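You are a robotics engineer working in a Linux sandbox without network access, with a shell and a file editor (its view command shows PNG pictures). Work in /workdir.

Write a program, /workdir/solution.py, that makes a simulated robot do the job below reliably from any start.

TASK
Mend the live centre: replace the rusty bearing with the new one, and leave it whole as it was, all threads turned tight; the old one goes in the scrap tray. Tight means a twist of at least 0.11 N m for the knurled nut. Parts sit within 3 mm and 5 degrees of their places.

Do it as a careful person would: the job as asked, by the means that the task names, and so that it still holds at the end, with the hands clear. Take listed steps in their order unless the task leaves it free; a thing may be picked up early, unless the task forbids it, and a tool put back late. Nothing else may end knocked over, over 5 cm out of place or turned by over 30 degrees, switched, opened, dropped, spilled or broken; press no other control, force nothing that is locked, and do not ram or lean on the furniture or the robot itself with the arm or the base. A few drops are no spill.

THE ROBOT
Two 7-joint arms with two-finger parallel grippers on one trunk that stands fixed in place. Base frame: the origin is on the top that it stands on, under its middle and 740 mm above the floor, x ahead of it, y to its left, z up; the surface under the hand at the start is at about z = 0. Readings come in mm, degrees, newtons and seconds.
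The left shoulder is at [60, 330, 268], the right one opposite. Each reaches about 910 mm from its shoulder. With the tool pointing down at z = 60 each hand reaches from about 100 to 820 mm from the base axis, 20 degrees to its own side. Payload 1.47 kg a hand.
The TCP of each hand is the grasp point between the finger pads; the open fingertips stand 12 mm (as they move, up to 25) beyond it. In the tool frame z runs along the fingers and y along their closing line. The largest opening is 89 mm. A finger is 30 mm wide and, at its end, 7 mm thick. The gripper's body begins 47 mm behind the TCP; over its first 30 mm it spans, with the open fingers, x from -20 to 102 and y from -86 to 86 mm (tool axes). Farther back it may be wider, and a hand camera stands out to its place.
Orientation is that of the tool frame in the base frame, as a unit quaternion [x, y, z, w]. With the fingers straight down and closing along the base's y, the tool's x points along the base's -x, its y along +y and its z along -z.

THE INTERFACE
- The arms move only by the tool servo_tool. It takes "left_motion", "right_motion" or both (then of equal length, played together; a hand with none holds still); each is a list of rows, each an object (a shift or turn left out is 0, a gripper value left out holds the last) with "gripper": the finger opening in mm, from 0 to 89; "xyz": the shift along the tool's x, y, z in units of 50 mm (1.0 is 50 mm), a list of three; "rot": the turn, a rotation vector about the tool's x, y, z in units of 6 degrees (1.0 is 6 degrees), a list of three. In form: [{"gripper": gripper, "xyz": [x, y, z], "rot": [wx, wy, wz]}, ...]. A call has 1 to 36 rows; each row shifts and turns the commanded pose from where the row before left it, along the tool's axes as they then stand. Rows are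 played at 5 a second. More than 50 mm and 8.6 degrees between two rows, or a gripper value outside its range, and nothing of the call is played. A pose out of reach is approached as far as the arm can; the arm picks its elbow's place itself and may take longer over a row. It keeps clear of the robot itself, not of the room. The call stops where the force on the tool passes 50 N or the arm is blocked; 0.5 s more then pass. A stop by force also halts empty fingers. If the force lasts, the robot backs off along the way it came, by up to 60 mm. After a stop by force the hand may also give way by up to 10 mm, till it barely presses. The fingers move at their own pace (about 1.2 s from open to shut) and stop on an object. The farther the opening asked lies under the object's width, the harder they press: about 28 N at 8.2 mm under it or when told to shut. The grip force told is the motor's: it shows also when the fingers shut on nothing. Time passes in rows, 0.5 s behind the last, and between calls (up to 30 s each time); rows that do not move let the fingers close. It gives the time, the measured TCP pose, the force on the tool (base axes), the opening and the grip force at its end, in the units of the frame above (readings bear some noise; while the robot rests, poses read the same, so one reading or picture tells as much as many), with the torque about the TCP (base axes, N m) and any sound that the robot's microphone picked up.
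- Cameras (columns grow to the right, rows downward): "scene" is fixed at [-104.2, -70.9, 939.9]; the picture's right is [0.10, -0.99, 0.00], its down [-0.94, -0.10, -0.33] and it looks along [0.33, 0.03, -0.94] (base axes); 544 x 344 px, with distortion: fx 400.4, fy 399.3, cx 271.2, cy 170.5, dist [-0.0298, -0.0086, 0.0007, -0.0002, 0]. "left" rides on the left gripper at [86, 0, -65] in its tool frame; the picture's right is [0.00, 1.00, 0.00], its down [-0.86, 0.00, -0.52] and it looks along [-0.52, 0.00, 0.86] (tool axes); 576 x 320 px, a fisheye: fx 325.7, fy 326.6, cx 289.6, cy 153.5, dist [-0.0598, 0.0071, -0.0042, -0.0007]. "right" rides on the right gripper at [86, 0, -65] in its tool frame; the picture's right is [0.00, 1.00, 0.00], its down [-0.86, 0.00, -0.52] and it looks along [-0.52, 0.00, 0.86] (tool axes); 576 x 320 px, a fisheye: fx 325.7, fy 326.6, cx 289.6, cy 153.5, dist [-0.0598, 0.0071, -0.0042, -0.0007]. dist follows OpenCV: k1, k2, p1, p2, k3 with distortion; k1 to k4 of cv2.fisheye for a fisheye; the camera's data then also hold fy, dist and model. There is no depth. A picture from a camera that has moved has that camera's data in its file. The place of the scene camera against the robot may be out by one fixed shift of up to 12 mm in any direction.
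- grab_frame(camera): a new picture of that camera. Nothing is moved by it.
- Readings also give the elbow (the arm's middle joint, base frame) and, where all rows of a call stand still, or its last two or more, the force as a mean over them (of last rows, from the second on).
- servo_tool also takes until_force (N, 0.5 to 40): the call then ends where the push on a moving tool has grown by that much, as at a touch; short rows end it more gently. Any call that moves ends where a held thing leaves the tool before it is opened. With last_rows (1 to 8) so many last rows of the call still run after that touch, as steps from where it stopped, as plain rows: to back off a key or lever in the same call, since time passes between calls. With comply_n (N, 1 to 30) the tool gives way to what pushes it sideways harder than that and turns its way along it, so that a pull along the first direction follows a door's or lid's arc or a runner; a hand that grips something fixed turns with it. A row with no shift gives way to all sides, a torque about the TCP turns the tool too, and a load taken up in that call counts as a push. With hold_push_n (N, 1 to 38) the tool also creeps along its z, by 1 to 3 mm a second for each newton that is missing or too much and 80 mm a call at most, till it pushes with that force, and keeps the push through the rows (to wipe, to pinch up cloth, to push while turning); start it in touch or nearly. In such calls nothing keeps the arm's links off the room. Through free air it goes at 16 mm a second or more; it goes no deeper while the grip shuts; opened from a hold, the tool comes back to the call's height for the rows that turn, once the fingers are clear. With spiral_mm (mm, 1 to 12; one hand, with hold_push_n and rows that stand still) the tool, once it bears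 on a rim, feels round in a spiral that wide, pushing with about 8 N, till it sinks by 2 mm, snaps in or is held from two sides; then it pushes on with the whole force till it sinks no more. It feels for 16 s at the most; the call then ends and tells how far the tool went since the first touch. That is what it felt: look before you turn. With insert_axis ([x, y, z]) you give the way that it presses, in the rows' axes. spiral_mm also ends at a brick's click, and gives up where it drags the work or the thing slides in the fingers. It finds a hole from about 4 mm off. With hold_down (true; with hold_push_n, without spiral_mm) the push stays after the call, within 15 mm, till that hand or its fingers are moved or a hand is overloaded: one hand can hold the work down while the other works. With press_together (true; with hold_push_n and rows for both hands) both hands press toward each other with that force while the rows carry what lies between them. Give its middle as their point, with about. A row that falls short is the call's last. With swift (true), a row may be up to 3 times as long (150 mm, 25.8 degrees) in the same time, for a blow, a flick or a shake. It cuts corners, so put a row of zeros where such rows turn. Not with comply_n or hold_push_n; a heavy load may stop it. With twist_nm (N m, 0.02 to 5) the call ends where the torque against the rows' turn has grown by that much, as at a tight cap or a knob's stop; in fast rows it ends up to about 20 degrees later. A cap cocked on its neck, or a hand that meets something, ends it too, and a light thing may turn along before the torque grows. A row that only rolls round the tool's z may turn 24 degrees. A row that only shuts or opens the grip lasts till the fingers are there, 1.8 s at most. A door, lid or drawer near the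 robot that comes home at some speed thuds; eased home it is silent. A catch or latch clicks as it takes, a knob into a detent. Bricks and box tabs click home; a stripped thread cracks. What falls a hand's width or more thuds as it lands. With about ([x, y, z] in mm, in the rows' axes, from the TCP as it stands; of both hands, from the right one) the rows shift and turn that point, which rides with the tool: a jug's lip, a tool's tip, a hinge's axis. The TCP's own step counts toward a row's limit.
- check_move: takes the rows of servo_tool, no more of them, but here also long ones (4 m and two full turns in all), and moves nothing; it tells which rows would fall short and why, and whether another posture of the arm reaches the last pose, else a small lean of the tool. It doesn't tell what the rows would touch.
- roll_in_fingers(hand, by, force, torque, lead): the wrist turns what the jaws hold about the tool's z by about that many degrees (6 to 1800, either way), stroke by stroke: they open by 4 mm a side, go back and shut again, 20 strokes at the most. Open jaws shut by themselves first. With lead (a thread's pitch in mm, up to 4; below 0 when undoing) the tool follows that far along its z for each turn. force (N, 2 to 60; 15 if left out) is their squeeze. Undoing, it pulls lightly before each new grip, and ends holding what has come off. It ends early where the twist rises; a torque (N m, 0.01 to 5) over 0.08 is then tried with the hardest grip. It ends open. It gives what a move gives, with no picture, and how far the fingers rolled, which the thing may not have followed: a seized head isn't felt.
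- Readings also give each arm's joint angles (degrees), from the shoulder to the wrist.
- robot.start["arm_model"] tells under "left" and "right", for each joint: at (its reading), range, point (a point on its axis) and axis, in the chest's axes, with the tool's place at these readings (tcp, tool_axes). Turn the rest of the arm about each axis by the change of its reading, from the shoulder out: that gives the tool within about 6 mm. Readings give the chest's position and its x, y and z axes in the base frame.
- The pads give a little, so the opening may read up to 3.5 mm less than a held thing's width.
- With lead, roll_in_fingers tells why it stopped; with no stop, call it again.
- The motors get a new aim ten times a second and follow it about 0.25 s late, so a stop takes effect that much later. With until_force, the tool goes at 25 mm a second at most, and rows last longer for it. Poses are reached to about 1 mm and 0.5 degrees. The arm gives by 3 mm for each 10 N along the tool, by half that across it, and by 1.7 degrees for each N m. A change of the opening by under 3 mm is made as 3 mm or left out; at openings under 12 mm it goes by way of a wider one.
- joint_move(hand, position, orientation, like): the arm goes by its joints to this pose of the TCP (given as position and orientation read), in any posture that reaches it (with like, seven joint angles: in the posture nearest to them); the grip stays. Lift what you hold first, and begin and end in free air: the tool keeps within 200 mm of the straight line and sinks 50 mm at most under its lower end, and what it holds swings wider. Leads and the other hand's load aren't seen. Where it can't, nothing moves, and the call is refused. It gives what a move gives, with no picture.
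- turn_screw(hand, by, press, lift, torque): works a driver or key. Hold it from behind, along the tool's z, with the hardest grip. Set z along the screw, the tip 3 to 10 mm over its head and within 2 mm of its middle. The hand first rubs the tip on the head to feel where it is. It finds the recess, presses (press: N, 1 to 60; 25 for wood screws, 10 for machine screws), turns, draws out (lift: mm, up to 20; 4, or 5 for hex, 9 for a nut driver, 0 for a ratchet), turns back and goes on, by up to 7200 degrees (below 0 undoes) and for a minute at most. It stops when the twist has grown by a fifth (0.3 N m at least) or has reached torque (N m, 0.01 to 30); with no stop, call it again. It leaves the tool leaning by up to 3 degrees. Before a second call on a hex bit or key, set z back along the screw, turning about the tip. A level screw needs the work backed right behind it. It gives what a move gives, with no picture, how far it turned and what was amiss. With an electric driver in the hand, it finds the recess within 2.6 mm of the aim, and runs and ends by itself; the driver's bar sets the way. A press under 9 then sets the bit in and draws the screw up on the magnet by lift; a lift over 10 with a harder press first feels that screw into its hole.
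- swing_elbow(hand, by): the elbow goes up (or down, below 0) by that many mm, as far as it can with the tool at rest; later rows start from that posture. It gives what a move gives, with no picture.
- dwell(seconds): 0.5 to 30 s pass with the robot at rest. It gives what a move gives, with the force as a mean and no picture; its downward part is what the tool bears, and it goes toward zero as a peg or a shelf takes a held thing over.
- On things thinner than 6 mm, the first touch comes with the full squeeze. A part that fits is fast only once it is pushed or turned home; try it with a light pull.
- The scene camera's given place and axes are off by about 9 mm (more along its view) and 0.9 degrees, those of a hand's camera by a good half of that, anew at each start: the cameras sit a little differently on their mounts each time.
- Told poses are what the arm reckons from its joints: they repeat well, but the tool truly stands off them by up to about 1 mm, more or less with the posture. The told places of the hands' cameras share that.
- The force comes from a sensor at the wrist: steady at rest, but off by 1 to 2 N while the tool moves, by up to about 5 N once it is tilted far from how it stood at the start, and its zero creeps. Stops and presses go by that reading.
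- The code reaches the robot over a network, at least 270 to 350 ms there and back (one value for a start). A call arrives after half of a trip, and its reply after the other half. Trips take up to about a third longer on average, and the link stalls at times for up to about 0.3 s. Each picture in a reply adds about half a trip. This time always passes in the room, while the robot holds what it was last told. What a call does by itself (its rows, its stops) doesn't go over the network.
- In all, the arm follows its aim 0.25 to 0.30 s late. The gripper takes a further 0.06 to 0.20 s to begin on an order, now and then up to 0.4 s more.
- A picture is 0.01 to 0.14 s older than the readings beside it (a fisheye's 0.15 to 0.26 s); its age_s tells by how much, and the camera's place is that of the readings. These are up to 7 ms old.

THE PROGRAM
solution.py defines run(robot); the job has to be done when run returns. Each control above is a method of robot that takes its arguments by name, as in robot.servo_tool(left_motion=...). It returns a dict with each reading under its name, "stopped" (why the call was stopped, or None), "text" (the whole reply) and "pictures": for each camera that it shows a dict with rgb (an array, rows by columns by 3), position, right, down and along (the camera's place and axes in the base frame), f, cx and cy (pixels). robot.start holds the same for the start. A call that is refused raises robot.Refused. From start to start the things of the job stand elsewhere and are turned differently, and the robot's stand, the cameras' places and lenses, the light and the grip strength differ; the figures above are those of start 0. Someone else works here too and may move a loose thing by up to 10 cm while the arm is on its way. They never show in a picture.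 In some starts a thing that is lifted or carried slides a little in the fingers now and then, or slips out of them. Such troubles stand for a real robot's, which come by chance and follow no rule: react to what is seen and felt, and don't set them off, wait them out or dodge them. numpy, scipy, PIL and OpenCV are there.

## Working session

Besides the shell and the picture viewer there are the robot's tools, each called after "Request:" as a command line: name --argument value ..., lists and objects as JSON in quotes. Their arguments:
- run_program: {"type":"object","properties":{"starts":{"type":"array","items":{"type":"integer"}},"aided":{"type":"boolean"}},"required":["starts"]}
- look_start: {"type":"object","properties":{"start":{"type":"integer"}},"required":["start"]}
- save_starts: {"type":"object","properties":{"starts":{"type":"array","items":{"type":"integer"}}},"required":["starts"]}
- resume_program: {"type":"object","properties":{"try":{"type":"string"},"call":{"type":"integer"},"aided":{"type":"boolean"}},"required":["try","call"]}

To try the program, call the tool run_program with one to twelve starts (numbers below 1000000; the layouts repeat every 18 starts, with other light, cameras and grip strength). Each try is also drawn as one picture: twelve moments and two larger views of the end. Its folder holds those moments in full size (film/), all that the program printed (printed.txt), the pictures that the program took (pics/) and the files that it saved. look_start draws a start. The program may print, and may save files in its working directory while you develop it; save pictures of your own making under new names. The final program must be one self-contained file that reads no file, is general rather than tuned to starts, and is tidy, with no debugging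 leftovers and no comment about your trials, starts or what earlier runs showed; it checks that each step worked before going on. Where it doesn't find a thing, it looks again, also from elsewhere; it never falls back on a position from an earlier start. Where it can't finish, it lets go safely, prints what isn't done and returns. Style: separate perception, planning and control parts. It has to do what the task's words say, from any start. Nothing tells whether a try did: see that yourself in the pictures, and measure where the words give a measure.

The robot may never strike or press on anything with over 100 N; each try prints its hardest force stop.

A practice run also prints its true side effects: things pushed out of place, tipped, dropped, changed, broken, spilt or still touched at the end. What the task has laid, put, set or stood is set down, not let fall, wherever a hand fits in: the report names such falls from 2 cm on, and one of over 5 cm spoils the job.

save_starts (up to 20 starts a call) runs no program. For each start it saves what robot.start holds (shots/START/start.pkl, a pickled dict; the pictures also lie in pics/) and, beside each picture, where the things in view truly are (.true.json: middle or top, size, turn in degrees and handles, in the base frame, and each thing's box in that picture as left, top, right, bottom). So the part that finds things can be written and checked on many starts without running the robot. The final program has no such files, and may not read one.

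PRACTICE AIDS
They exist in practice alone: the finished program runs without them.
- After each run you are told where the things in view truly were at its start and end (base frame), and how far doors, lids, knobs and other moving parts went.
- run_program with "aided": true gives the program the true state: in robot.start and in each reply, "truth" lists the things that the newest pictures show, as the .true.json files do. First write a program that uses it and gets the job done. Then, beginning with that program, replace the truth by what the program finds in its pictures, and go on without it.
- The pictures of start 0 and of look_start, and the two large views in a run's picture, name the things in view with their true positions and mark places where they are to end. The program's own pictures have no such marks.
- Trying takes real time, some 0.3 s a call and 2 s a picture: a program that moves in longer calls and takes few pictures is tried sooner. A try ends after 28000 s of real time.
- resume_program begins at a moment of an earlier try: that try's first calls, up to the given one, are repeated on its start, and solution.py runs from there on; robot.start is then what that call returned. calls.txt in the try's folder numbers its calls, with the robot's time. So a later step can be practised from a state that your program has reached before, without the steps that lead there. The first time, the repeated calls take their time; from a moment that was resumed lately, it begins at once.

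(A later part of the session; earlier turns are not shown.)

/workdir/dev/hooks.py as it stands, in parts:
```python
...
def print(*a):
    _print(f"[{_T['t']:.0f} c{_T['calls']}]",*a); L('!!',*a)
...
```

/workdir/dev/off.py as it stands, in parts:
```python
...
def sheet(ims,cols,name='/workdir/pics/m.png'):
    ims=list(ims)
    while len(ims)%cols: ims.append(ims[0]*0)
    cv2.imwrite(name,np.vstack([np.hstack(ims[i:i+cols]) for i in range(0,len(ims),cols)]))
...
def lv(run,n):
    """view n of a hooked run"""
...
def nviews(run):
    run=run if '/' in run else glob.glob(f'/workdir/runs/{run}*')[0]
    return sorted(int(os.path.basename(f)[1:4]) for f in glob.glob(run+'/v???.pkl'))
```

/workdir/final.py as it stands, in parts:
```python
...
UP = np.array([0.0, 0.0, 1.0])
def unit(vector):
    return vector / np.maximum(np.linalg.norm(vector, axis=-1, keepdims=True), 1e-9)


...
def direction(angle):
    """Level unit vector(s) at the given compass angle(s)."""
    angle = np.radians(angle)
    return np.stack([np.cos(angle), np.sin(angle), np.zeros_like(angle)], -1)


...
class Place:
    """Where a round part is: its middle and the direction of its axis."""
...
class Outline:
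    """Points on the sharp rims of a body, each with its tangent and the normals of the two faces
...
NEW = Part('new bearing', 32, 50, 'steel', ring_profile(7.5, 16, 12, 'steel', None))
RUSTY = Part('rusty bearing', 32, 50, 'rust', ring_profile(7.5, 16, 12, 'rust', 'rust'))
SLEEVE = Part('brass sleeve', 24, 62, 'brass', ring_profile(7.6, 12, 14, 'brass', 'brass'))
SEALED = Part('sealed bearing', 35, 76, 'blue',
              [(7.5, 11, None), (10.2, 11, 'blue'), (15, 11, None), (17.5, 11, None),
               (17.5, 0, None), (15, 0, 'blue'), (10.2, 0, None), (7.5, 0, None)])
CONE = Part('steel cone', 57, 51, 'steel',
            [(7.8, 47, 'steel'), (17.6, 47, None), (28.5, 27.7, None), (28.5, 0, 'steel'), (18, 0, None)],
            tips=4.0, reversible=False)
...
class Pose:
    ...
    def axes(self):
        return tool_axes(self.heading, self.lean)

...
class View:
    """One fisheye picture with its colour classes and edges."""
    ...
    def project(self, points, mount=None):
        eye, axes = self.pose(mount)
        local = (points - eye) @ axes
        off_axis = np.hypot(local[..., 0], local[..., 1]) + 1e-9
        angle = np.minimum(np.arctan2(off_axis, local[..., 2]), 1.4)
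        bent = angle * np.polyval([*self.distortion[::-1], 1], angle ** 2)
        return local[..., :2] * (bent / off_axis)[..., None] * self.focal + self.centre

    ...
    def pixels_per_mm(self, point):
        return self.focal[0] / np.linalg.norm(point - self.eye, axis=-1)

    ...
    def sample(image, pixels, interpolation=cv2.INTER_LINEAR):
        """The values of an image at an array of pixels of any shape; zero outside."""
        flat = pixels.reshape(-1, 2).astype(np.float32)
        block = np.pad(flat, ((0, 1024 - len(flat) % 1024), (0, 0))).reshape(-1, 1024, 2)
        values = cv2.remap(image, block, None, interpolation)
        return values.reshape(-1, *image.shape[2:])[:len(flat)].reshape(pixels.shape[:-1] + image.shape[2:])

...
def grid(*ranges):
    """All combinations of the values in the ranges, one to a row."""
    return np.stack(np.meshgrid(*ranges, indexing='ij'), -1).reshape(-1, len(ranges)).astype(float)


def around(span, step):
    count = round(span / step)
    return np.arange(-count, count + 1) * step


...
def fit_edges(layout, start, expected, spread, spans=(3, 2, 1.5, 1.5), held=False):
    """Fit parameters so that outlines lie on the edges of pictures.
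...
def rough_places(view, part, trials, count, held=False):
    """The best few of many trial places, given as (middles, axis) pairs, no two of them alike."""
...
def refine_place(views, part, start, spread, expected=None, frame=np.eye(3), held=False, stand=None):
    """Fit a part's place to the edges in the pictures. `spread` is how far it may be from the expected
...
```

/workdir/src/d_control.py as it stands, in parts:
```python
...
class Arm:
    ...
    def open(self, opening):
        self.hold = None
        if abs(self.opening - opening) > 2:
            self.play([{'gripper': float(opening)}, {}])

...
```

View /workdir/pics/m.png

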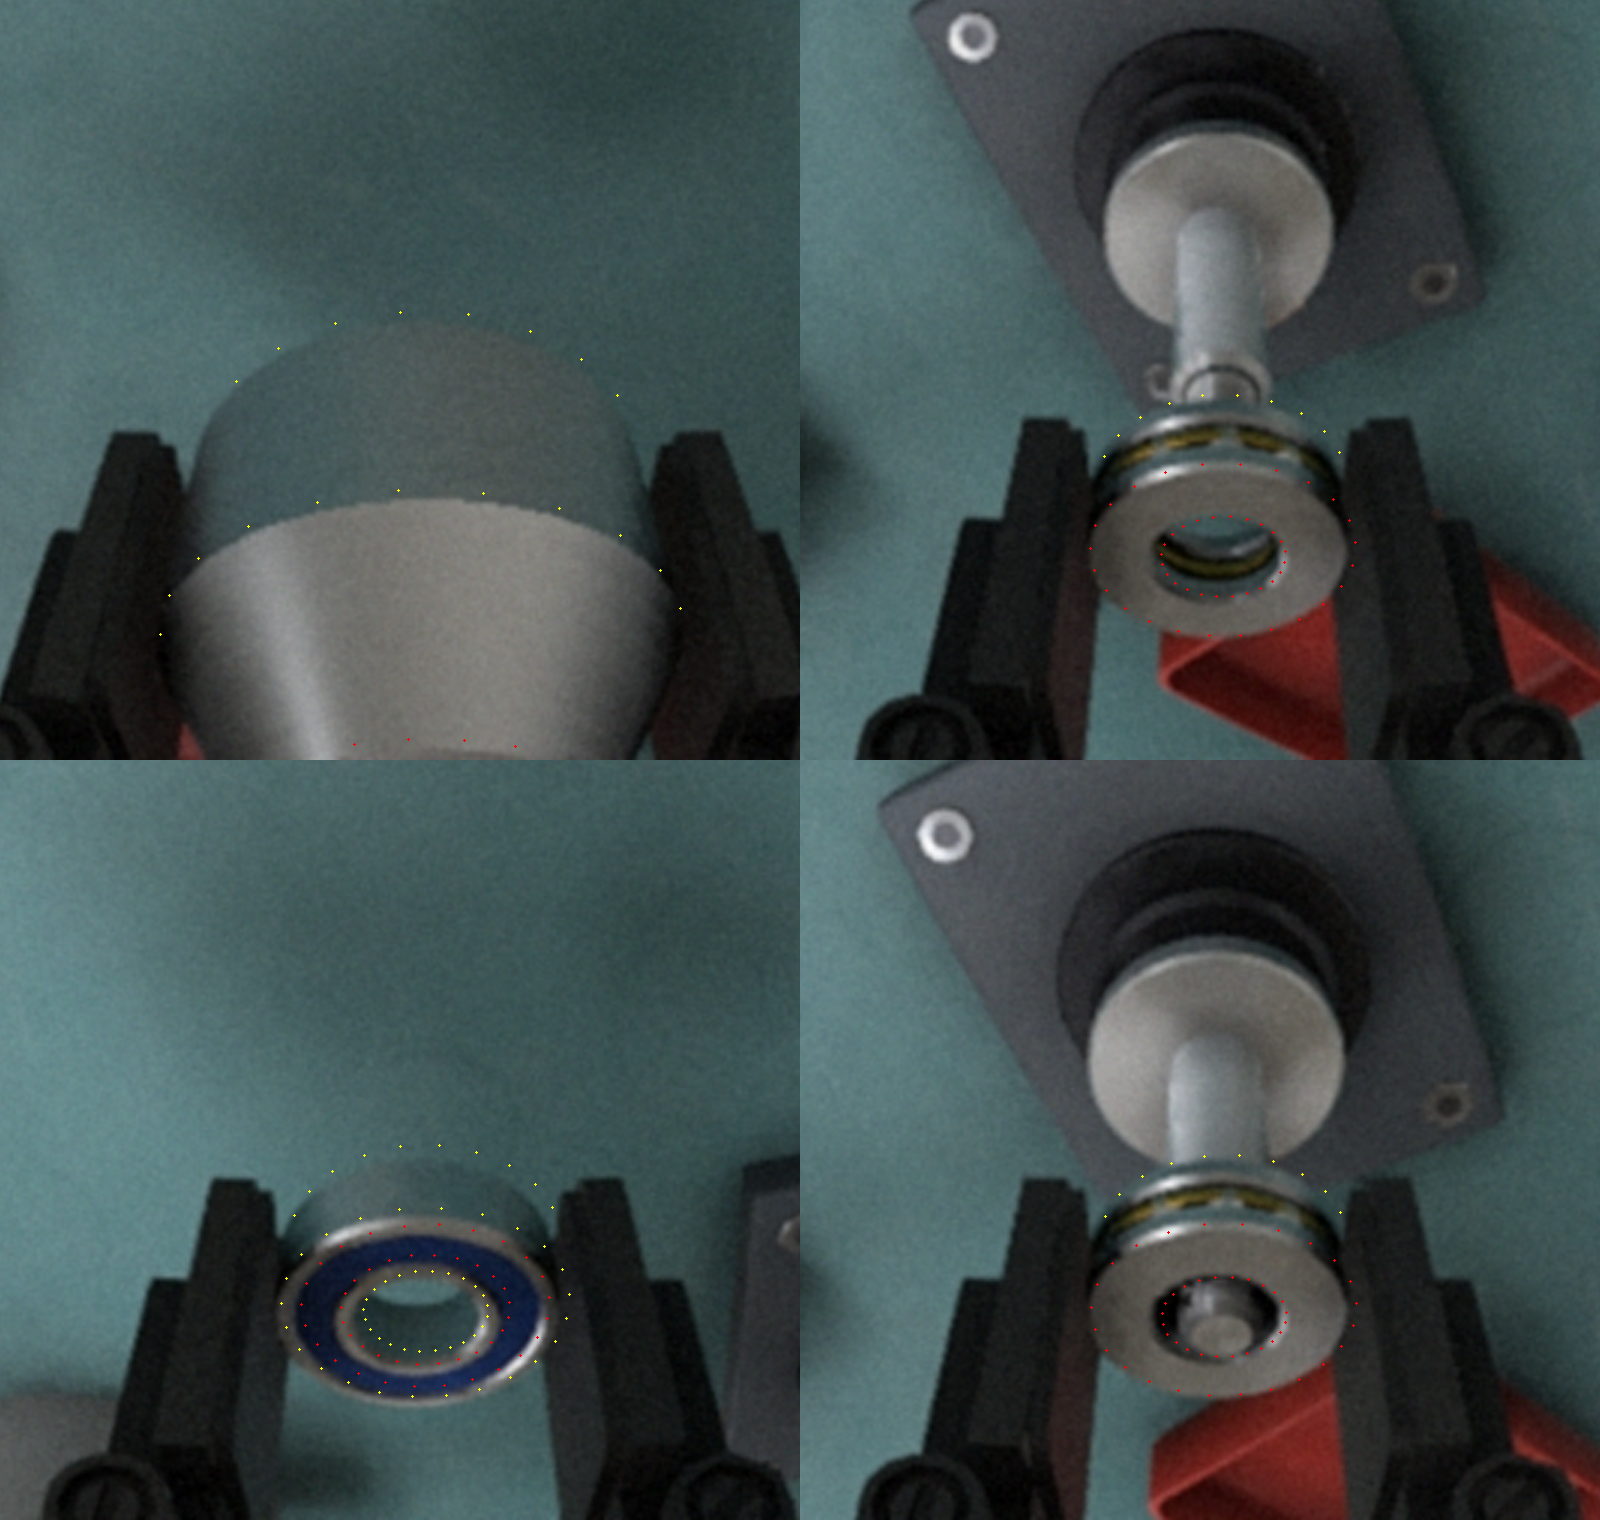

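```bash
cd /workdir && cat > dev/t4.py <<'EOF'
exec(open('/workdir/dev/off.py').read())
# rectified views of held parts on their top plane
ims=[]
for n,z in ((39,20.5),(36,20.5),(31,19.9),(28,20.8),(19,19.3),(25,1.9)):
    v=lv('016',n); p=v.hold.part
    st=Place(v.tcp+v.axes@(0,0,z),-v.axes[:,2])
    rp=rough_places(v,p,[(st.middle+grid(around(3,.25),around(3,.25),[0])@v.axes.T,st.axis)],1,True) or [st]
    pl,q=refine_place([v],p,rp[0],(3,3,.01,.01,.01,.01),None,v.axes,True)
    print(n,p.name,(pl.middle-v.tcp)@v.axes,q)
    h=p.height/2 if p is not CONE else 27.7-23.5
    S=12 if p is not CONE else 7
    g=grid(np.arange(-250,250)/S,np.arange(-250,250)/S,[0]).reshape(500,500,3)*(-1,1,1)
    pts=pl.middle+h*pl.axis+g@v.axes.T
    im=View.sample(v.rgb.astype(np.float32),v.project(pts),cv2.INTER_CUBIC)
    im=(np.clip(im/np.percentile(im,99),0,1)**.7*255).astype(np.uint8)[:,:,::-1].copy()
    for r in range(5,31 if p is CONE else 20):
        for a in range(0,360,30):
            c=250+S*r*direction(float(a))[:2]
            cv2.circle(im,tuple(np.round(c).astype(int)),1 if r%5 else 2,(0,255,255) if r%5 else (0,0,255),-1)
    ims.append(im)
sheet(ims,3)
EOF
python3 dev/t4.py
```

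```text
39 new bearing [-1.37 -0.1  20.5 ] 0.6139699517351886
36 rusty bearing [-0.9  -1.04 20.5 ] 0.3012366746273413
31 brass sleeve [-1.07 -0.94 19.9 ] 0.6041535631884061
28 sealed bearing [-1.89 -1.08 20.8 ] 0.6541853823424622
19 knurled nut [ 1.58  0.14 19.3 ] 0.4743524821952205
25 steel cone [3.39 2.73 1.9 ] 0.0
```

View /workdir/pics/m.png

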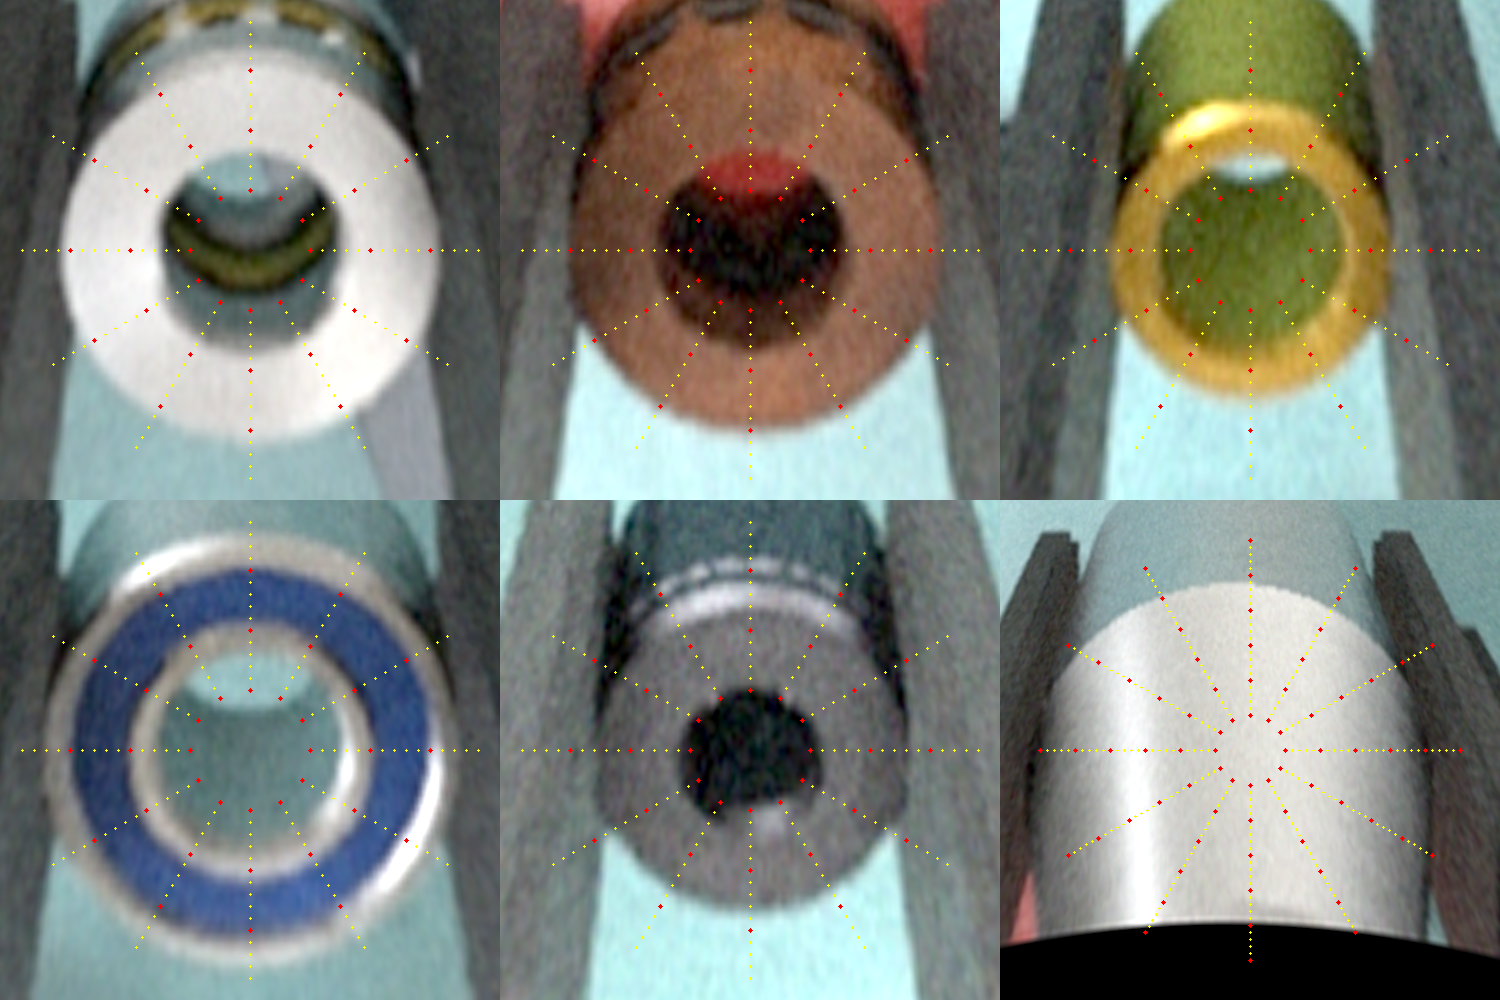

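```bash
cd /workdir && cat > dev/t5.py <<'EOF'
exec(open('/workdir/dev/off.py').read())
# ellipse fit of the blue seal edges in every view that shows it
for n in nviews('016'):
    if n<11: continue
    v=lv('016',n); t=v.truth.get('sealed bearing')
    if not t or t['tilt']>1: continue
    c=np.array(t['centre']); 
    if v.pixels_per_mm(c)<1.4: continue
    px=v.project(c)
    if not(30<px[0]<546 and 20<px[1]<300): continue
    held=v.hold is not None and v.hold.part is SEALED
    rp=rough_places(v,SEALED,[(c+grid(around(3,.4),around(3,.4),[0]),UP)],1,held)
    if not rp: continue
    c=rp[0].middle; los=unit((c-v.eye)*(1,1,0)); side=np.cross(UP,los)
    a=np.radians(np.arange(0,360,7.5))[:,None]
    out=[]
    for r in (15,10.2):
        def lay(p):
            pts=c+5.5*UP+(p[0]+p[2]*np.cos(a))*los+(p[1]+p[3]*np.sin(a))*side
            return [(v,Outline(pts,-np.sin(a)*los+np.cos(a)*side,np.tile(UP,(len(a),2,1)),np.ones((len(a),2),bool)),None)]
        p,q=fit_edges(lay,[0,0,r,r],np.array([0,0,r,r]),[5,5,5,5],(1.5,1.5,1.2,1.2),held)
        out.append((p,round(q,2)))
    print(n,held,px.round(),round(v.pixels_per_mm(c),2),'elev',round(np.degrees(np.arcsin(unit(v.eye-c)[2]))),out)
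EOF
python3 dev/t5.py | cut -c1-200 | head -30
```

```text
27 False [296. 169.] 2.02 elev 56 [(array([ 0.08, -0.01, 14.86, 15.  ]), 0.8), (array([ 0.22,  0.41, 10.75, 10.5 ]), 0.71)]
28 True [294. 243.] 2.64 elev 43 [(array([ 0.15,  0.21, 15.58, 14.83]), 0.81), (array([ 0.36,  0.18, 10.23, 10.04]), 0.8)]
29 False [292. 161.] 1.96 elev 57 [(array([ 0.15, -0.17, 15.14, 14.97]), 0.89), (array([ 0.05,  0.03, 10.32, 10.44]), 0.92)]
110 False [80. 57.] 1.4 elev 51 [(array([ 0.13, -0.02, 14.89, 15.  ]), 0.96), (array([ 0.2 ,  0.04, 10.29, 10.13]), 0.96)]
111 False [80. 56.] 1.4 elev 51 [(array([-0.02,  0.01, 14.86, 14.99]), 0.96), (array([ 0.08, -0.02, 10.26, 10.09]), 0.96)]
113 False [80. 57.] 1.4 elev 51 [(array([ 0.13,  0.  , 14.88, 15.03]), 0.96), (array([ 0.25,  0.  , 10.31, 10.12]), 0.96)]
```

```bash
cd /workdir && cat > dev/t6.py <<'EOF'
exec(open('/workdir/dev/off.py').read())
R=[]
for n in nviews('016'):
    if n>125: break
    v=lv('016',n)
    if v.hand!='right': continue
    if n<19: v.camera.mount=lv('016',30).camera.mount
    for p in (NEW,SLEEVE,SEALED,RUSTY):
        t=v.truth.get(p.name)
        if not t or t['tilt']>0 or t['centre'][2]>11: continue
        c=np.array(t['centre']); px=v.project(c)
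        if not(15<px[0]<560 and 12<px[1]<308) or v.sample(v.beyond_hand,px[None])[0]<1: continue
        c[2]=p.height/2+(4 if p is RUSTY else 0)
        rp=rough_places(v,p,[(c+grid(around(4,.7),around(4,.7),[0]),UP)],1)
        if not rp: continue
        pl,q=refine_place([v],p,rp[0],(5,5,.01,.01,.01,.01))
        if q>.6: R.append((*px,*(v.project(pl.middle)-px),v.pixels_per_mm(c),n))
R=np.array(R); R=R[np.argsort(R[:,1])]
last=None
for r in R:
    if last is None or np.abs(r[:2]-last[:2]).max()>6: print(r); last=r
EOF
python3 dev/t6.py | cut -c1-200 | head -60
```

```text
[356.02  35.1   -0.5   -0.14   0.99  12.  ]
[ 95.37  42.79  -0.79   0.34   1.3  107.  ]
[102.56  44.48  -1.02   0.41   1.27  30.  ]
[ 94.13  47.67  -1.08   0.21   1.31 114.  ]
[100.38  51.89  -1.04   0.28   1.27  92.  ]
[156.88  52.97  -0.07   0.52   1.41  16.  ]
[99.4  53.14 -0.62  0.12  1.28 49.  ]
[ 80.47  56.34  -0.94   0.09   1.4  111.  ]
[103.21  58.12  -1.02   0.21   1.26 102.  ]
[ 79.92  58.85  -1.05   0.25   1.39 108.  ]
[101.46  59.36  -1.04   0.23   1.26  44.  ]
[ 79.05  60.4   -0.54  -0.29   1.39 112.  ]
[102.57  60.83  -0.78   0.23   1.26  87.  ]
[83.79 63.18 -1.06  0.28  1.38 56.  ]
[ 92.07  63.57  -1.02   0.26   1.32 118.  ]
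[85.03 63.69 -0.99  0.28  1.37 52.  ]
[ 96.05  64.95  -0.8    0.08   1.31 119.  ]
[84.02 65.02 -0.9   0.44  1.38 68.  ]
[430.68  75.99  -0.06  -0.46   1.37  15.  ]
[212.02  76.11  -0.13   0.39   0.95  11.  ]
[174.98 136.57  -0.09   0.87   0.59   9.  ]
[450.68 144.97   0.15  -0.     1.2   23.  ]
[291.69 151.13  -0.41   0.57   1.94  38.  ]
[296.56 157.91  -2.24  -0.37   1.91  90.  ]
[294.86 166.93  -2.44  -0.15   1.92 104.  ]
[349.04 169.81   0.29   0.13   0.83  13.  ]
[313.35 181.54   0.24   0.45   0.57  10.  ]
[555.67 184.71   0.87   0.19   1.16  28.  ]
[379.2  189.95   0.5    0.01   1.19  14.  ]
[206.93 195.42   0.07   0.04   0.95  21.  ]
[236.68 232.35  -0.05   0.16   1.09  22.  ]
[122.46 245.76  -0.13   2.07   1.28  38.  ]
```

```bash
cd /workdir && cat src/c_planning.py
```

```text
# ======================================================================================
# Planning: where the hands can go, and by which way
# ======================================================================================

HEADINGS = np.arange(0.0, 360, 10)
MAX_TWIST = 135         # of the hand against its arm; the last joint ends not far beyond
LEAN_RANGE = (-20, 60)  # beyond it the camera or the wrist comes down on the bench
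CLUTTER_TOP = 275       # the things on the bench are lower than this
COLUMN_RADIUS = 68      # the robot keeps this far from the axis of its columns


class Linkage:
    """The geometry of one arm."""
    FLANGE, WRIST_OFFSET, WRIST_RANGE = 247, 76, (135, 632)

    def __init__(self, start, name):
        model = start['arm_model'][name]
        chest, axes = np.array(start['chest position']), np.array(start['chest axes'])
        self.rest = np.array(model['at'])
        self.points, self.hinges = np.array(model['point']) @ axes + chest, unit(np.array(model['axis']) @ axes)
        self.tcp = np.array(model['tcp']) @ axes + chest
        self.tool = Rotation.from_matrix((np.array(model['tool_axes']) @ axes).T).as_matrix()
        self.shoulder = self.points[1]
        self.inward = self.hinges[0][2]  # the compass sense in which the first joint counts

    def forward(self, joints):
        tcp, axes = self.tcp, self.tool
        for point, hinge, angle in reversed(list(zip(self.points, self.hinges, joints - self.rest))):
            turn = turn_matrix(hinge * angle)
            tcp, axes = point + turn @ (tcp - point), turn @ axes
        return tcp, axes

    def twist(self, tcp, heading):
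        return wrap(heading - bearing_of(tcp - self.shoulder))

    def slack(self, tcps, axes):
        """How far the wrist is from the ends of its reach; below zero out of reach."""
        along = axes[..., 2]
        flange = tcps - self.FLANGE * along - self.shoulder
        wrist = flange - self.WRIST_OFFSET * unit(flange - along * (flange * along).sum(-1, keepdims=True))
        distance = np.linalg.norm(wrist, axis=-1)
        return np.minimum(distance - self.WRIST_RANGE[0], self.WRIST_RANGE[1] - distance)

    def slack_above(self, point, height):
        return self.slack(np.asarray(point) * (1, 1, 0) + height * UP, tool_axes(0.0))

    def sweep(self, start, goal, count=12):
        """Poses from start to goal that go round the arm's own column and keep its twist in range."""
        def polar(pose):
            offset = pose.tcp - self.shoulder
            return np.array([np.hypot(*offset[:2]), bearing_of(offset), offset[2], self.twist(pose.tcp, pose.heading), pose.lean])

        return [Pose(self.shoulder + radius * direction(angle) + height * UP, angle + twist, lean)
                for radius, angle, height, twist, lean in np.linspace(polar(start), polar(goal), count + 1)[1:]]

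    def working_posture(self, swing):
        """Joint angles with the hand high and pointing down, the arm swung inward by this much."""
        return np.array([swing, -6, 0, 93, 0, 93, 0.0])

    def parked_posture(self, swing):
        """The same, but with the bulge of the shoulder turned away from the bench."""
        first = min(swing + 160, 105)
        return np.array([first, -6, swing - first, 84, 0, 96 + 6 * math.cos(math.radians(swing - first)), 0])


def hand_discs(opening):
    """Discs (x, y, z, radius in the tool frame) that cover fingers, body, wrist and camera."""
    tip, half = finger_reach(opening), opening / 2
    finger = [(-10, 4, tip, 5), (0, 4, tip, 5), (10, 4, tip, 5), (-7, 8, tip - 18, 9), (7, 8, tip - 18, 9),
              (0, 14, tip - 40, 18), (0, 22, -40, 22)]
    return np.array([(x, side * (half + y), z, radius) for side in (-1, 1) for x, y, z, radius in finger] +
                    [(0, 0, -47, 22), (0, 0, -80, 45), (0, 0, -100, 58), (0, 0, -200, 60),
                     (CAMERA_OFFSET, 0, -47, 26), (65, 0, -90, 30)])


def approach_opening(part):
    return part.width + 16


def grasp_hold(part, upright_lean):
    """How a part is to sit in the fingers, with the fingertips short of its underside."""
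    up = tool_axes(0.0, upright_lean).T @ UP
    tip = np.array([0, 0, finger_reach(part.width)])
    if abs(upright_lean) > 30:
        return Hold(part, Place(tip - (0, 0, 0.6 * part.radius), up))
    corner = tip - np.sign(up[0]) * np.array([FINGER_HALF_WIDTH, 0, 0])
    contact = tip + (corner - tip) * min(0.35, abs(upright_lean) / 30)
    return Hold(part, Place(contact + up * (part.height / 2 - part.tips - (contact - corner) @ up), up))


class Planner:
    """Knows what stands where, and picks poses, places and routes that keep clear of it."""

    def __init__(self, bench, stand, tray, linkages):
        self.bench, self.stand, self.tray = bench, stand, tray
        self.columns = [linkage.shoulder for linkage in linkages] + [np.zeros(3)]
        self.stack = [RUSTY, SLEEVE, SEALED, CONE, NUT]
        self.loose = {}
        known = (stand.plate.distance(bench.cells) < 25) | (tray.distance(bench.cells) < 25)
        for linkage in linkages:
            known |= level_distance(bench.cells, linkage.shoulder) < COLUMN_RADIUS + 25
        _, labels, stats, _ = cv2.connectedComponentsWithStats((bench.mat | known).astype(np.uint8))
        free = labels == 1 + np.argmax(stats[1:, cv2.CC_STAT_AREA])
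        _, labels, stats, _ = cv2.connectedComponentsWithStats((~free).astype(np.uint8))
        free |= (stats[:, cv2.CC_STAT_AREA] * bench.CELL ** 2 < 1500)[labels]
        self.clutter = cv2.distanceTransform(free.astype(np.uint8), cv2.DIST_L2, 5) * bench.CELL - bench.CELL
        self.rim = cv2.convexHull(bench.cells[free].astype(np.float32))

    # ---- free room

    def obstacles(self, without=(), stand=True):
        """(distance function, top) for everything that is in the way."""
        def cylinder(middle, radius):
            return lambda points: level_distance(points, middle) - radius

        found = [(lambda points: self.bench.lookup(self.clutter, points), CLUTTER_TOP),
                 (lambda points: np.abs(self.tray.distance(points) + 1.5) - 1.5, TRAY_TOP)]
        found += [(cylinder(column, COLUMN_RADIUS), math.inf) for column in self.columns]
        found += [(cylinder(place.middle, part.radius + 3 * (place.tilt > 10)), place.middle[2] + part.depth(-place.axis))
                  for part, place in self.loose.items() if part not in without]
        if stand:
            found += [(self.stand.plate.distance, PLATE_TOP)]
            found += [(cylinder(self.stand.middle, radius), top) for radius, _, top in STAND_SOLIDS]
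            found += [(cylinder(self.stand.middle, part.radius), part.seat + part.height) for part in self.stack]
        return found

    def clearance(self, tcps, axes, opening, hold=None, headroom=1.0, **which):
        """The least level distance between the hand and anything that reaches up to it."""
        discs = hand_discs(opening)
        centres = tcps[..., None, :] + np.einsum('...ij,dj->...di', axes, discs[:, :3])
        radii = discs[:, 3]
        bottoms = centres[..., 2] - radii * np.abs(axes[..., 2, 0])[..., None]
        if hold:
            middle = (tcps + axes @ hold.place.middle)[..., None, :]
            centres, radii = np.concatenate([centres, middle], -2), np.append(radii, hold.part.radius)
            bottoms = np.concatenate([bottoms, middle[..., 2] - hold.part.depth(unit(hold.place.axis * (1, 1, -1)))], -1)
        return np.min([np.where(bottoms < top + headroom, distance(centres) - radii, 500).min(-1)
                       for distance, top in self.obstacles(**which)], 0)

    def floors(self):
        """The levels that a loose part may lie on, each with a test for the points that belong to it."""
        def on_mat(points):
            return ((self.bench.lookup(self.clutter, points) > 0) & (self.stand.plate.distance(points) > -8)
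                    & np.all([level_distance(points, column) > 60 for column in self.columns], 0))

        return [(0, on_mat), (TRAY_FLOOR, lambda points: self.tray.distance(points) < 0),
                (PLATE_TOP, lambda points: (self.stand.plate.distance(points) < 4) & (level_distance(points, self.stand.middle) > 25))]

    def over_bench(self, point, margin):
        return cv2.pointPolygonTest(self.rim, (float(point[0]), float(point[1])), True) > margin

    # ---- poses

    def costs(self, linkage, now, tcps, headings, leans, opening, **which):
        """What each pose costs: tight room and a twisted or stretched arm weigh most. Out of reach is infinite."""
        axes = tool_axes(headings, np.broadcast_to(leans, np.shape(headings)))
        room, slack = self.clearance(tcps, axes, opening, **which), linkage.slack(tcps, axes)
        twist = linkage.twist(tcps, headings)
        cost = (2 * np.maximum(16 - room, 0) + 20 * np.maximum(2 - room, 0) + 0.5 * np.maximum(25 - slack, 0)
                + 0.3 * np.maximum(np.abs(twist) - 95, 0) + 0.05 * np.abs(twist - linkage.twist(now.tcp, now.heading)))
        return np.where((slack > 0) & (np.abs(twist) <= MAX_TWIST) & (room > -25), cost, math.inf)

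    @staticmethod
    def ranked(poses, costs, count=5):
        """The cheapest poses that differ from each other."""
        chosen = []
        for index in np.argsort(costs)[:min(600, np.isfinite(costs).sum())]:
            pose = poses(index)
            if all(abs(wrap(pose.heading - other.heading)) > 15 or abs(pose.lean - other.lean) > 8
                   or level_distance(pose.tcp, other.tcp) > 45 for other in chosen):
                chosen.append(pose)
                if len(chosen) == count:
                    break
        return chosen

    def viewpoints(self, linkage, now, target, height, heading=None, opening=FULL_OPENING):
        """Poses from which the camera has the target well in view, best first."""
        options = grid(around(200, 25), around(200, 25), HEADINGS[::2])
        offsets, headings = options * (1, 1, 0), options[:, 2]
        tcps = at_height(target, height) + offsets
        ahead = ((offsets * direction(headings)).sum(-1) + CAMERA_OFFSET) / (height + 65)
        aside = np.abs((offsets * direction(headings + 90)).sum(-1)) / (height + 65)
        cost = self.costs(linkage, now, tcps, headings, 0.0, opening) + 20 * aside + 25 * np.abs(ahead - 0.42)
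        if heading is not None:
            cost += 0.4 * np.abs(wrap(headings - heading))
        cost[(ahead < 0.18) | (ahead > 0.9) | (aside > 0.6)] = math.inf
        return self.ranked(lambda i: Pose(tcps[i], headings[i]), cost)

    def grasps(self, linkage, now, part, place, lean):
        """Poses that take a loose part across its width, best first. An upright part is taken at the given
        lean if there is room, any other so that leaning the hand brings it as near upright as it goes."""
        leans = np.arange(LEAN_RANGE[0], 41.0, 10)
        headings = HEADINGS if place.tilt < 8 or place.tilt > 165 else bearing_of(place.axis) + np.array([0, 180.0])
        poses, extra = [], []
        for heading, own in grid(headings, np.union1d(leans, [lean])):
            pose = self.grasp_pose(part, place, heading, own)
            upright = self.hold_from(part, place, pose).upright_lean
            left_over = abs(wrap(upright - np.clip(upright, *LEAN_RANGE)))
            poses.append(pose)
            extra.append(1.5 * min(abs(upright - lean), 25) + left_over + 0.5 * abs(own - lean) * (place.tilt < 8))
        tcps, headings, leans = (np.array([getattr(pose, key) for pose in poses]) for key in ('tcp', 'heading', 'lean'))
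        cost = self.costs(linkage, now, tcps, headings, leans, approach_opening(part), without=[part]) + extra
        return self.ranked(poses.__getitem__, cost)

    @staticmethod
    def grasp_pose(part, place, heading, lean):
        if place.tilt < 8:
            return grasp_hold(part, lean).pose_for(place.middle, heading, lean)
        pose = grasp_hold(part, 90).pose_for(place.middle, heading, lean)
        lowest = (pose.tcp + pose.axes @ (0, 0, finger_reach(part.width)))[2] - FINGER_HALF_WIDTH * abs(pose.axes[2, 0])
        return pose.shifted(UP * max(0.0, place.middle[2] - part.depth(place.axis) + 2 - lowest))

    @staticmethod
    def hold_from(part, place, pose):
        """How the part will sit in the fingers when they shut on it at this pose."""
        axis = unit(place.axis @ pose.axes * (1, 0, 1))
        if part.reversible and not -65 < math.degrees(math.atan2(axis[0], -axis[2])) <= 115:
            axis = -axis
        return Hold(part, Place((place.middle - pose.tcp) @ pose.axes * (1, 0, 1), axis))

    def layings(self, linkage, now, hold, spots, spot_costs):
        """Poses that set the held part down on one of the spots (points on a floor), best first."""
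        lean = float(np.clip(hold.upright_lean, *LEAN_RANGE))
        best = np.argsort(spot_costs)[:min(250, np.isfinite(spot_costs).sum())]
        index, headings = grid(best, HEADINGS).T
        index = index.astype(int)
        axes = tool_axes(headings, np.full_like(headings, lean))
        tcps = spots[index] + hold.part.depth(tool_axes(0.0, lean) @ hold.place.axis) * UP - axes @ hold.place.middle
        cost = self.costs(linkage, now, tcps, headings, lean, approach_opening(hold.part), without=[hold.part]) + spot_costs[index]
        cost += 0.01 * abs(lean) * np.abs(linkage.twist(tcps, headings)) * (abs(lean) > 25)
        return self.ranked(lambda i: Pose(tcps[i], headings[i], lean), cost)

    def free_layings(self, linkage, now, hold, takers, near):
        """The same for roomy spots on the mat, near a point and well in reach of all the takers."""
        spots = at_height(near, 0) + grid(around(480, 12), around(480, 12), [0])
        room = np.min([distance(spots) for distance, _ in self.obstacles(without=[hold.part])], 0) - hold.part.radius
        slack = np.min([taker.slack_above(spots, height) for taker in [linkage, *takers] for height in (25, 110)], 0)
        cost = 0.12 * level_distance(spots, near) + 0.8 * np.maximum(55 - room, 0) + 0.4 * np.maximum(50 - slack, 0)
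        cost += 0.2 * np.maximum(130 - self.bench.lookup(self.clutter, spots), 0)
        cost += 0.2 * np.maximum(210 - np.min([level_distance(spots, column) for column in self.columns], 0), 0)
        if abs(hold.upright_lean) > 25:
            cost += 0.3 * np.maximum(430 - level_distance(spots, linkage.shoulder), 0) + 0.3 * np.maximum(120 - room, 0)
        cost[(room < 22) | (slack < 8) | (self.tray.distance(spots) < 0)] = math.inf
        return self.layings(linkage, now, hold, spots, cost)

    def tray_layings(self, linkage, now, hold):
        spots = at_height(self.tray.middle, TRAY_FLOOR) + grid(around(60, 6), around(60, 6), [0])
        room = -self.tray.distance(spots) - hold.part.radius
        return self.layings(linkage, now, hold, spots, np.where(room > 14, 0.3 * level_distance(spots, self.tray.middle), math.inf))

    def spindle_window(self, linkage, part, lean, margin=3):
        """The widest run of headings at which the hand can work on this part of the stack."""
        headings = bearing_of(self.stand.middle - linkage.shoulder) + np.arange(-110.0, 111, 5)
        axes = tool_axes(headings, np.full_like(headings, lean))
        low = part.seated(self.stand.middle).middle - axes @ grasp_hold(part, lean).place.middle
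        high = low + (TIP_TOP + 12 - part.seat) * UP
        good = np.all([(self.clearance(tcps, axes, part.width + 10, stand=False) > margin) & (linkage.slack(tcps, axes) > 0)
                       for tcps in (low, high)], 0)
        runs = [run for run in np.split(np.arange(len(good)), np.nonzero(np.diff(good))[0] + 1) if good[run[0]]]
        return headings[max(runs, key=len, default=[])]

    def working_lean(self, linkage):
        """The least lean at which the hand has room at the spindle; None if it has none."""
        for lean in (0.0, -10.0, -15.0, -20.0, 10.0):
            if len(self.spindle_window(linkage, NUT, lean)) >= 13 and len(self.spindle_window(linkage, CONE, lean)) >= 3:
                return lean
        return None

    def spindle_poses(self, linkage, now, hold, bottom):
        """Poses that hold the part upright on the spindle's axis with its underside at this height."""
        window = self.spindle_window(linkage, hold.part, hold.upright_lean, margin=0)
        middle = at_height(self.stand.middle, bottom + hold.part.height / 2)
        poses = [hold.pose_for(middle, heading, hold.upright_lean) for heading in window]
        if not poses:
            return []
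        cost = self.costs(linkage, now, np.array([pose.tcp for pose in poses]), window, hold.upright_lean,
                          approach_opening(hold.part), stand=False)
        return self.ranked(poses.__getitem__, cost + 0.06 * np.abs(window - window.mean()))

    # ---- routes

    def routes(self, linkage, start, goal, opening, hold=None):
        """Ways from one pose to another, clear and low ones first: up, round by a via point, and down."""
        def room_along(poses):
            tcps, axes = np.array([pose.tcp for pose in poses]), np.array([pose.axes for pose in poses])
            return self.clearance(tcps, axes, opening, hold, headroom=6), linkage.slack(tcps, axes)

        needed = min(10.0, room_along([start, goal])[0].min() - 1)
        lowest = min(start.tcp[2], goal.tcp[2])
        heights = {max(start.tcp[2], goal.tcp[2])} | {h for h in (110, 160, 220, 310) if h > lowest}
        middle = linkage.sweep(start, goal, 2)[0]
        turns = [linkage.twist(pose.tcp, pose.heading) for pose in (start, goal)]
        detours = [np.zeros(3)] + [size * direction(angle) for size in (70, 150) for angle in np.arange(0.0, 360, 45)]
        options = sorted(((height, detour, share) for height in heights for detour in detours for share in (0.5, 0, 1)),
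                         key=lambda option: abs(option[0] - max(start.tcp[2], goal.tcp[2])) + np.linalg.norm(option[1]) + 40 * (option[2] != 0.5))
        tight = []
        for height, detour, share in options:
            tcp = at_height(middle.tcp + detour, height)
            via = Pose(tcp, bearing_of(tcp - linkage.shoulder) + np.interp(share, (0, 1), turns), np.interp(share, (0, 1), (start.lean, goal.lean)))
            first, last = (pose.at_height(max(height, pose.tcp[2])) for pose in (start, goal))
            legs = [[first], linkage.sweep(first, via, 6) + linkage.sweep(via, last, 6), [goal]]
            room, slack = room_along(linkage.sweep(start, first, 3) + legs[1] + linkage.sweep(last, goal, 3))
            if slack.min() > -8 and room.min() >= needed:
                yield legs
            elif slack.min() > -8 and room.min() > min(needed, 0.0) - 4:
                tight.append((room.min(), legs))
        yield from (legs for _, legs in sorted(tight, key=lambda entry: -entry[0]))

    def parking_swing(self, linkage, swing):
        """How far outward the arm can swing from where it is while its hand stays over the bench."""
        while swing > -85 and self.over_bench(linkage.shoulder + 540 * direction(linkage.inward * (swing - 5)), 25):
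            swing -= 5
        return swing
```

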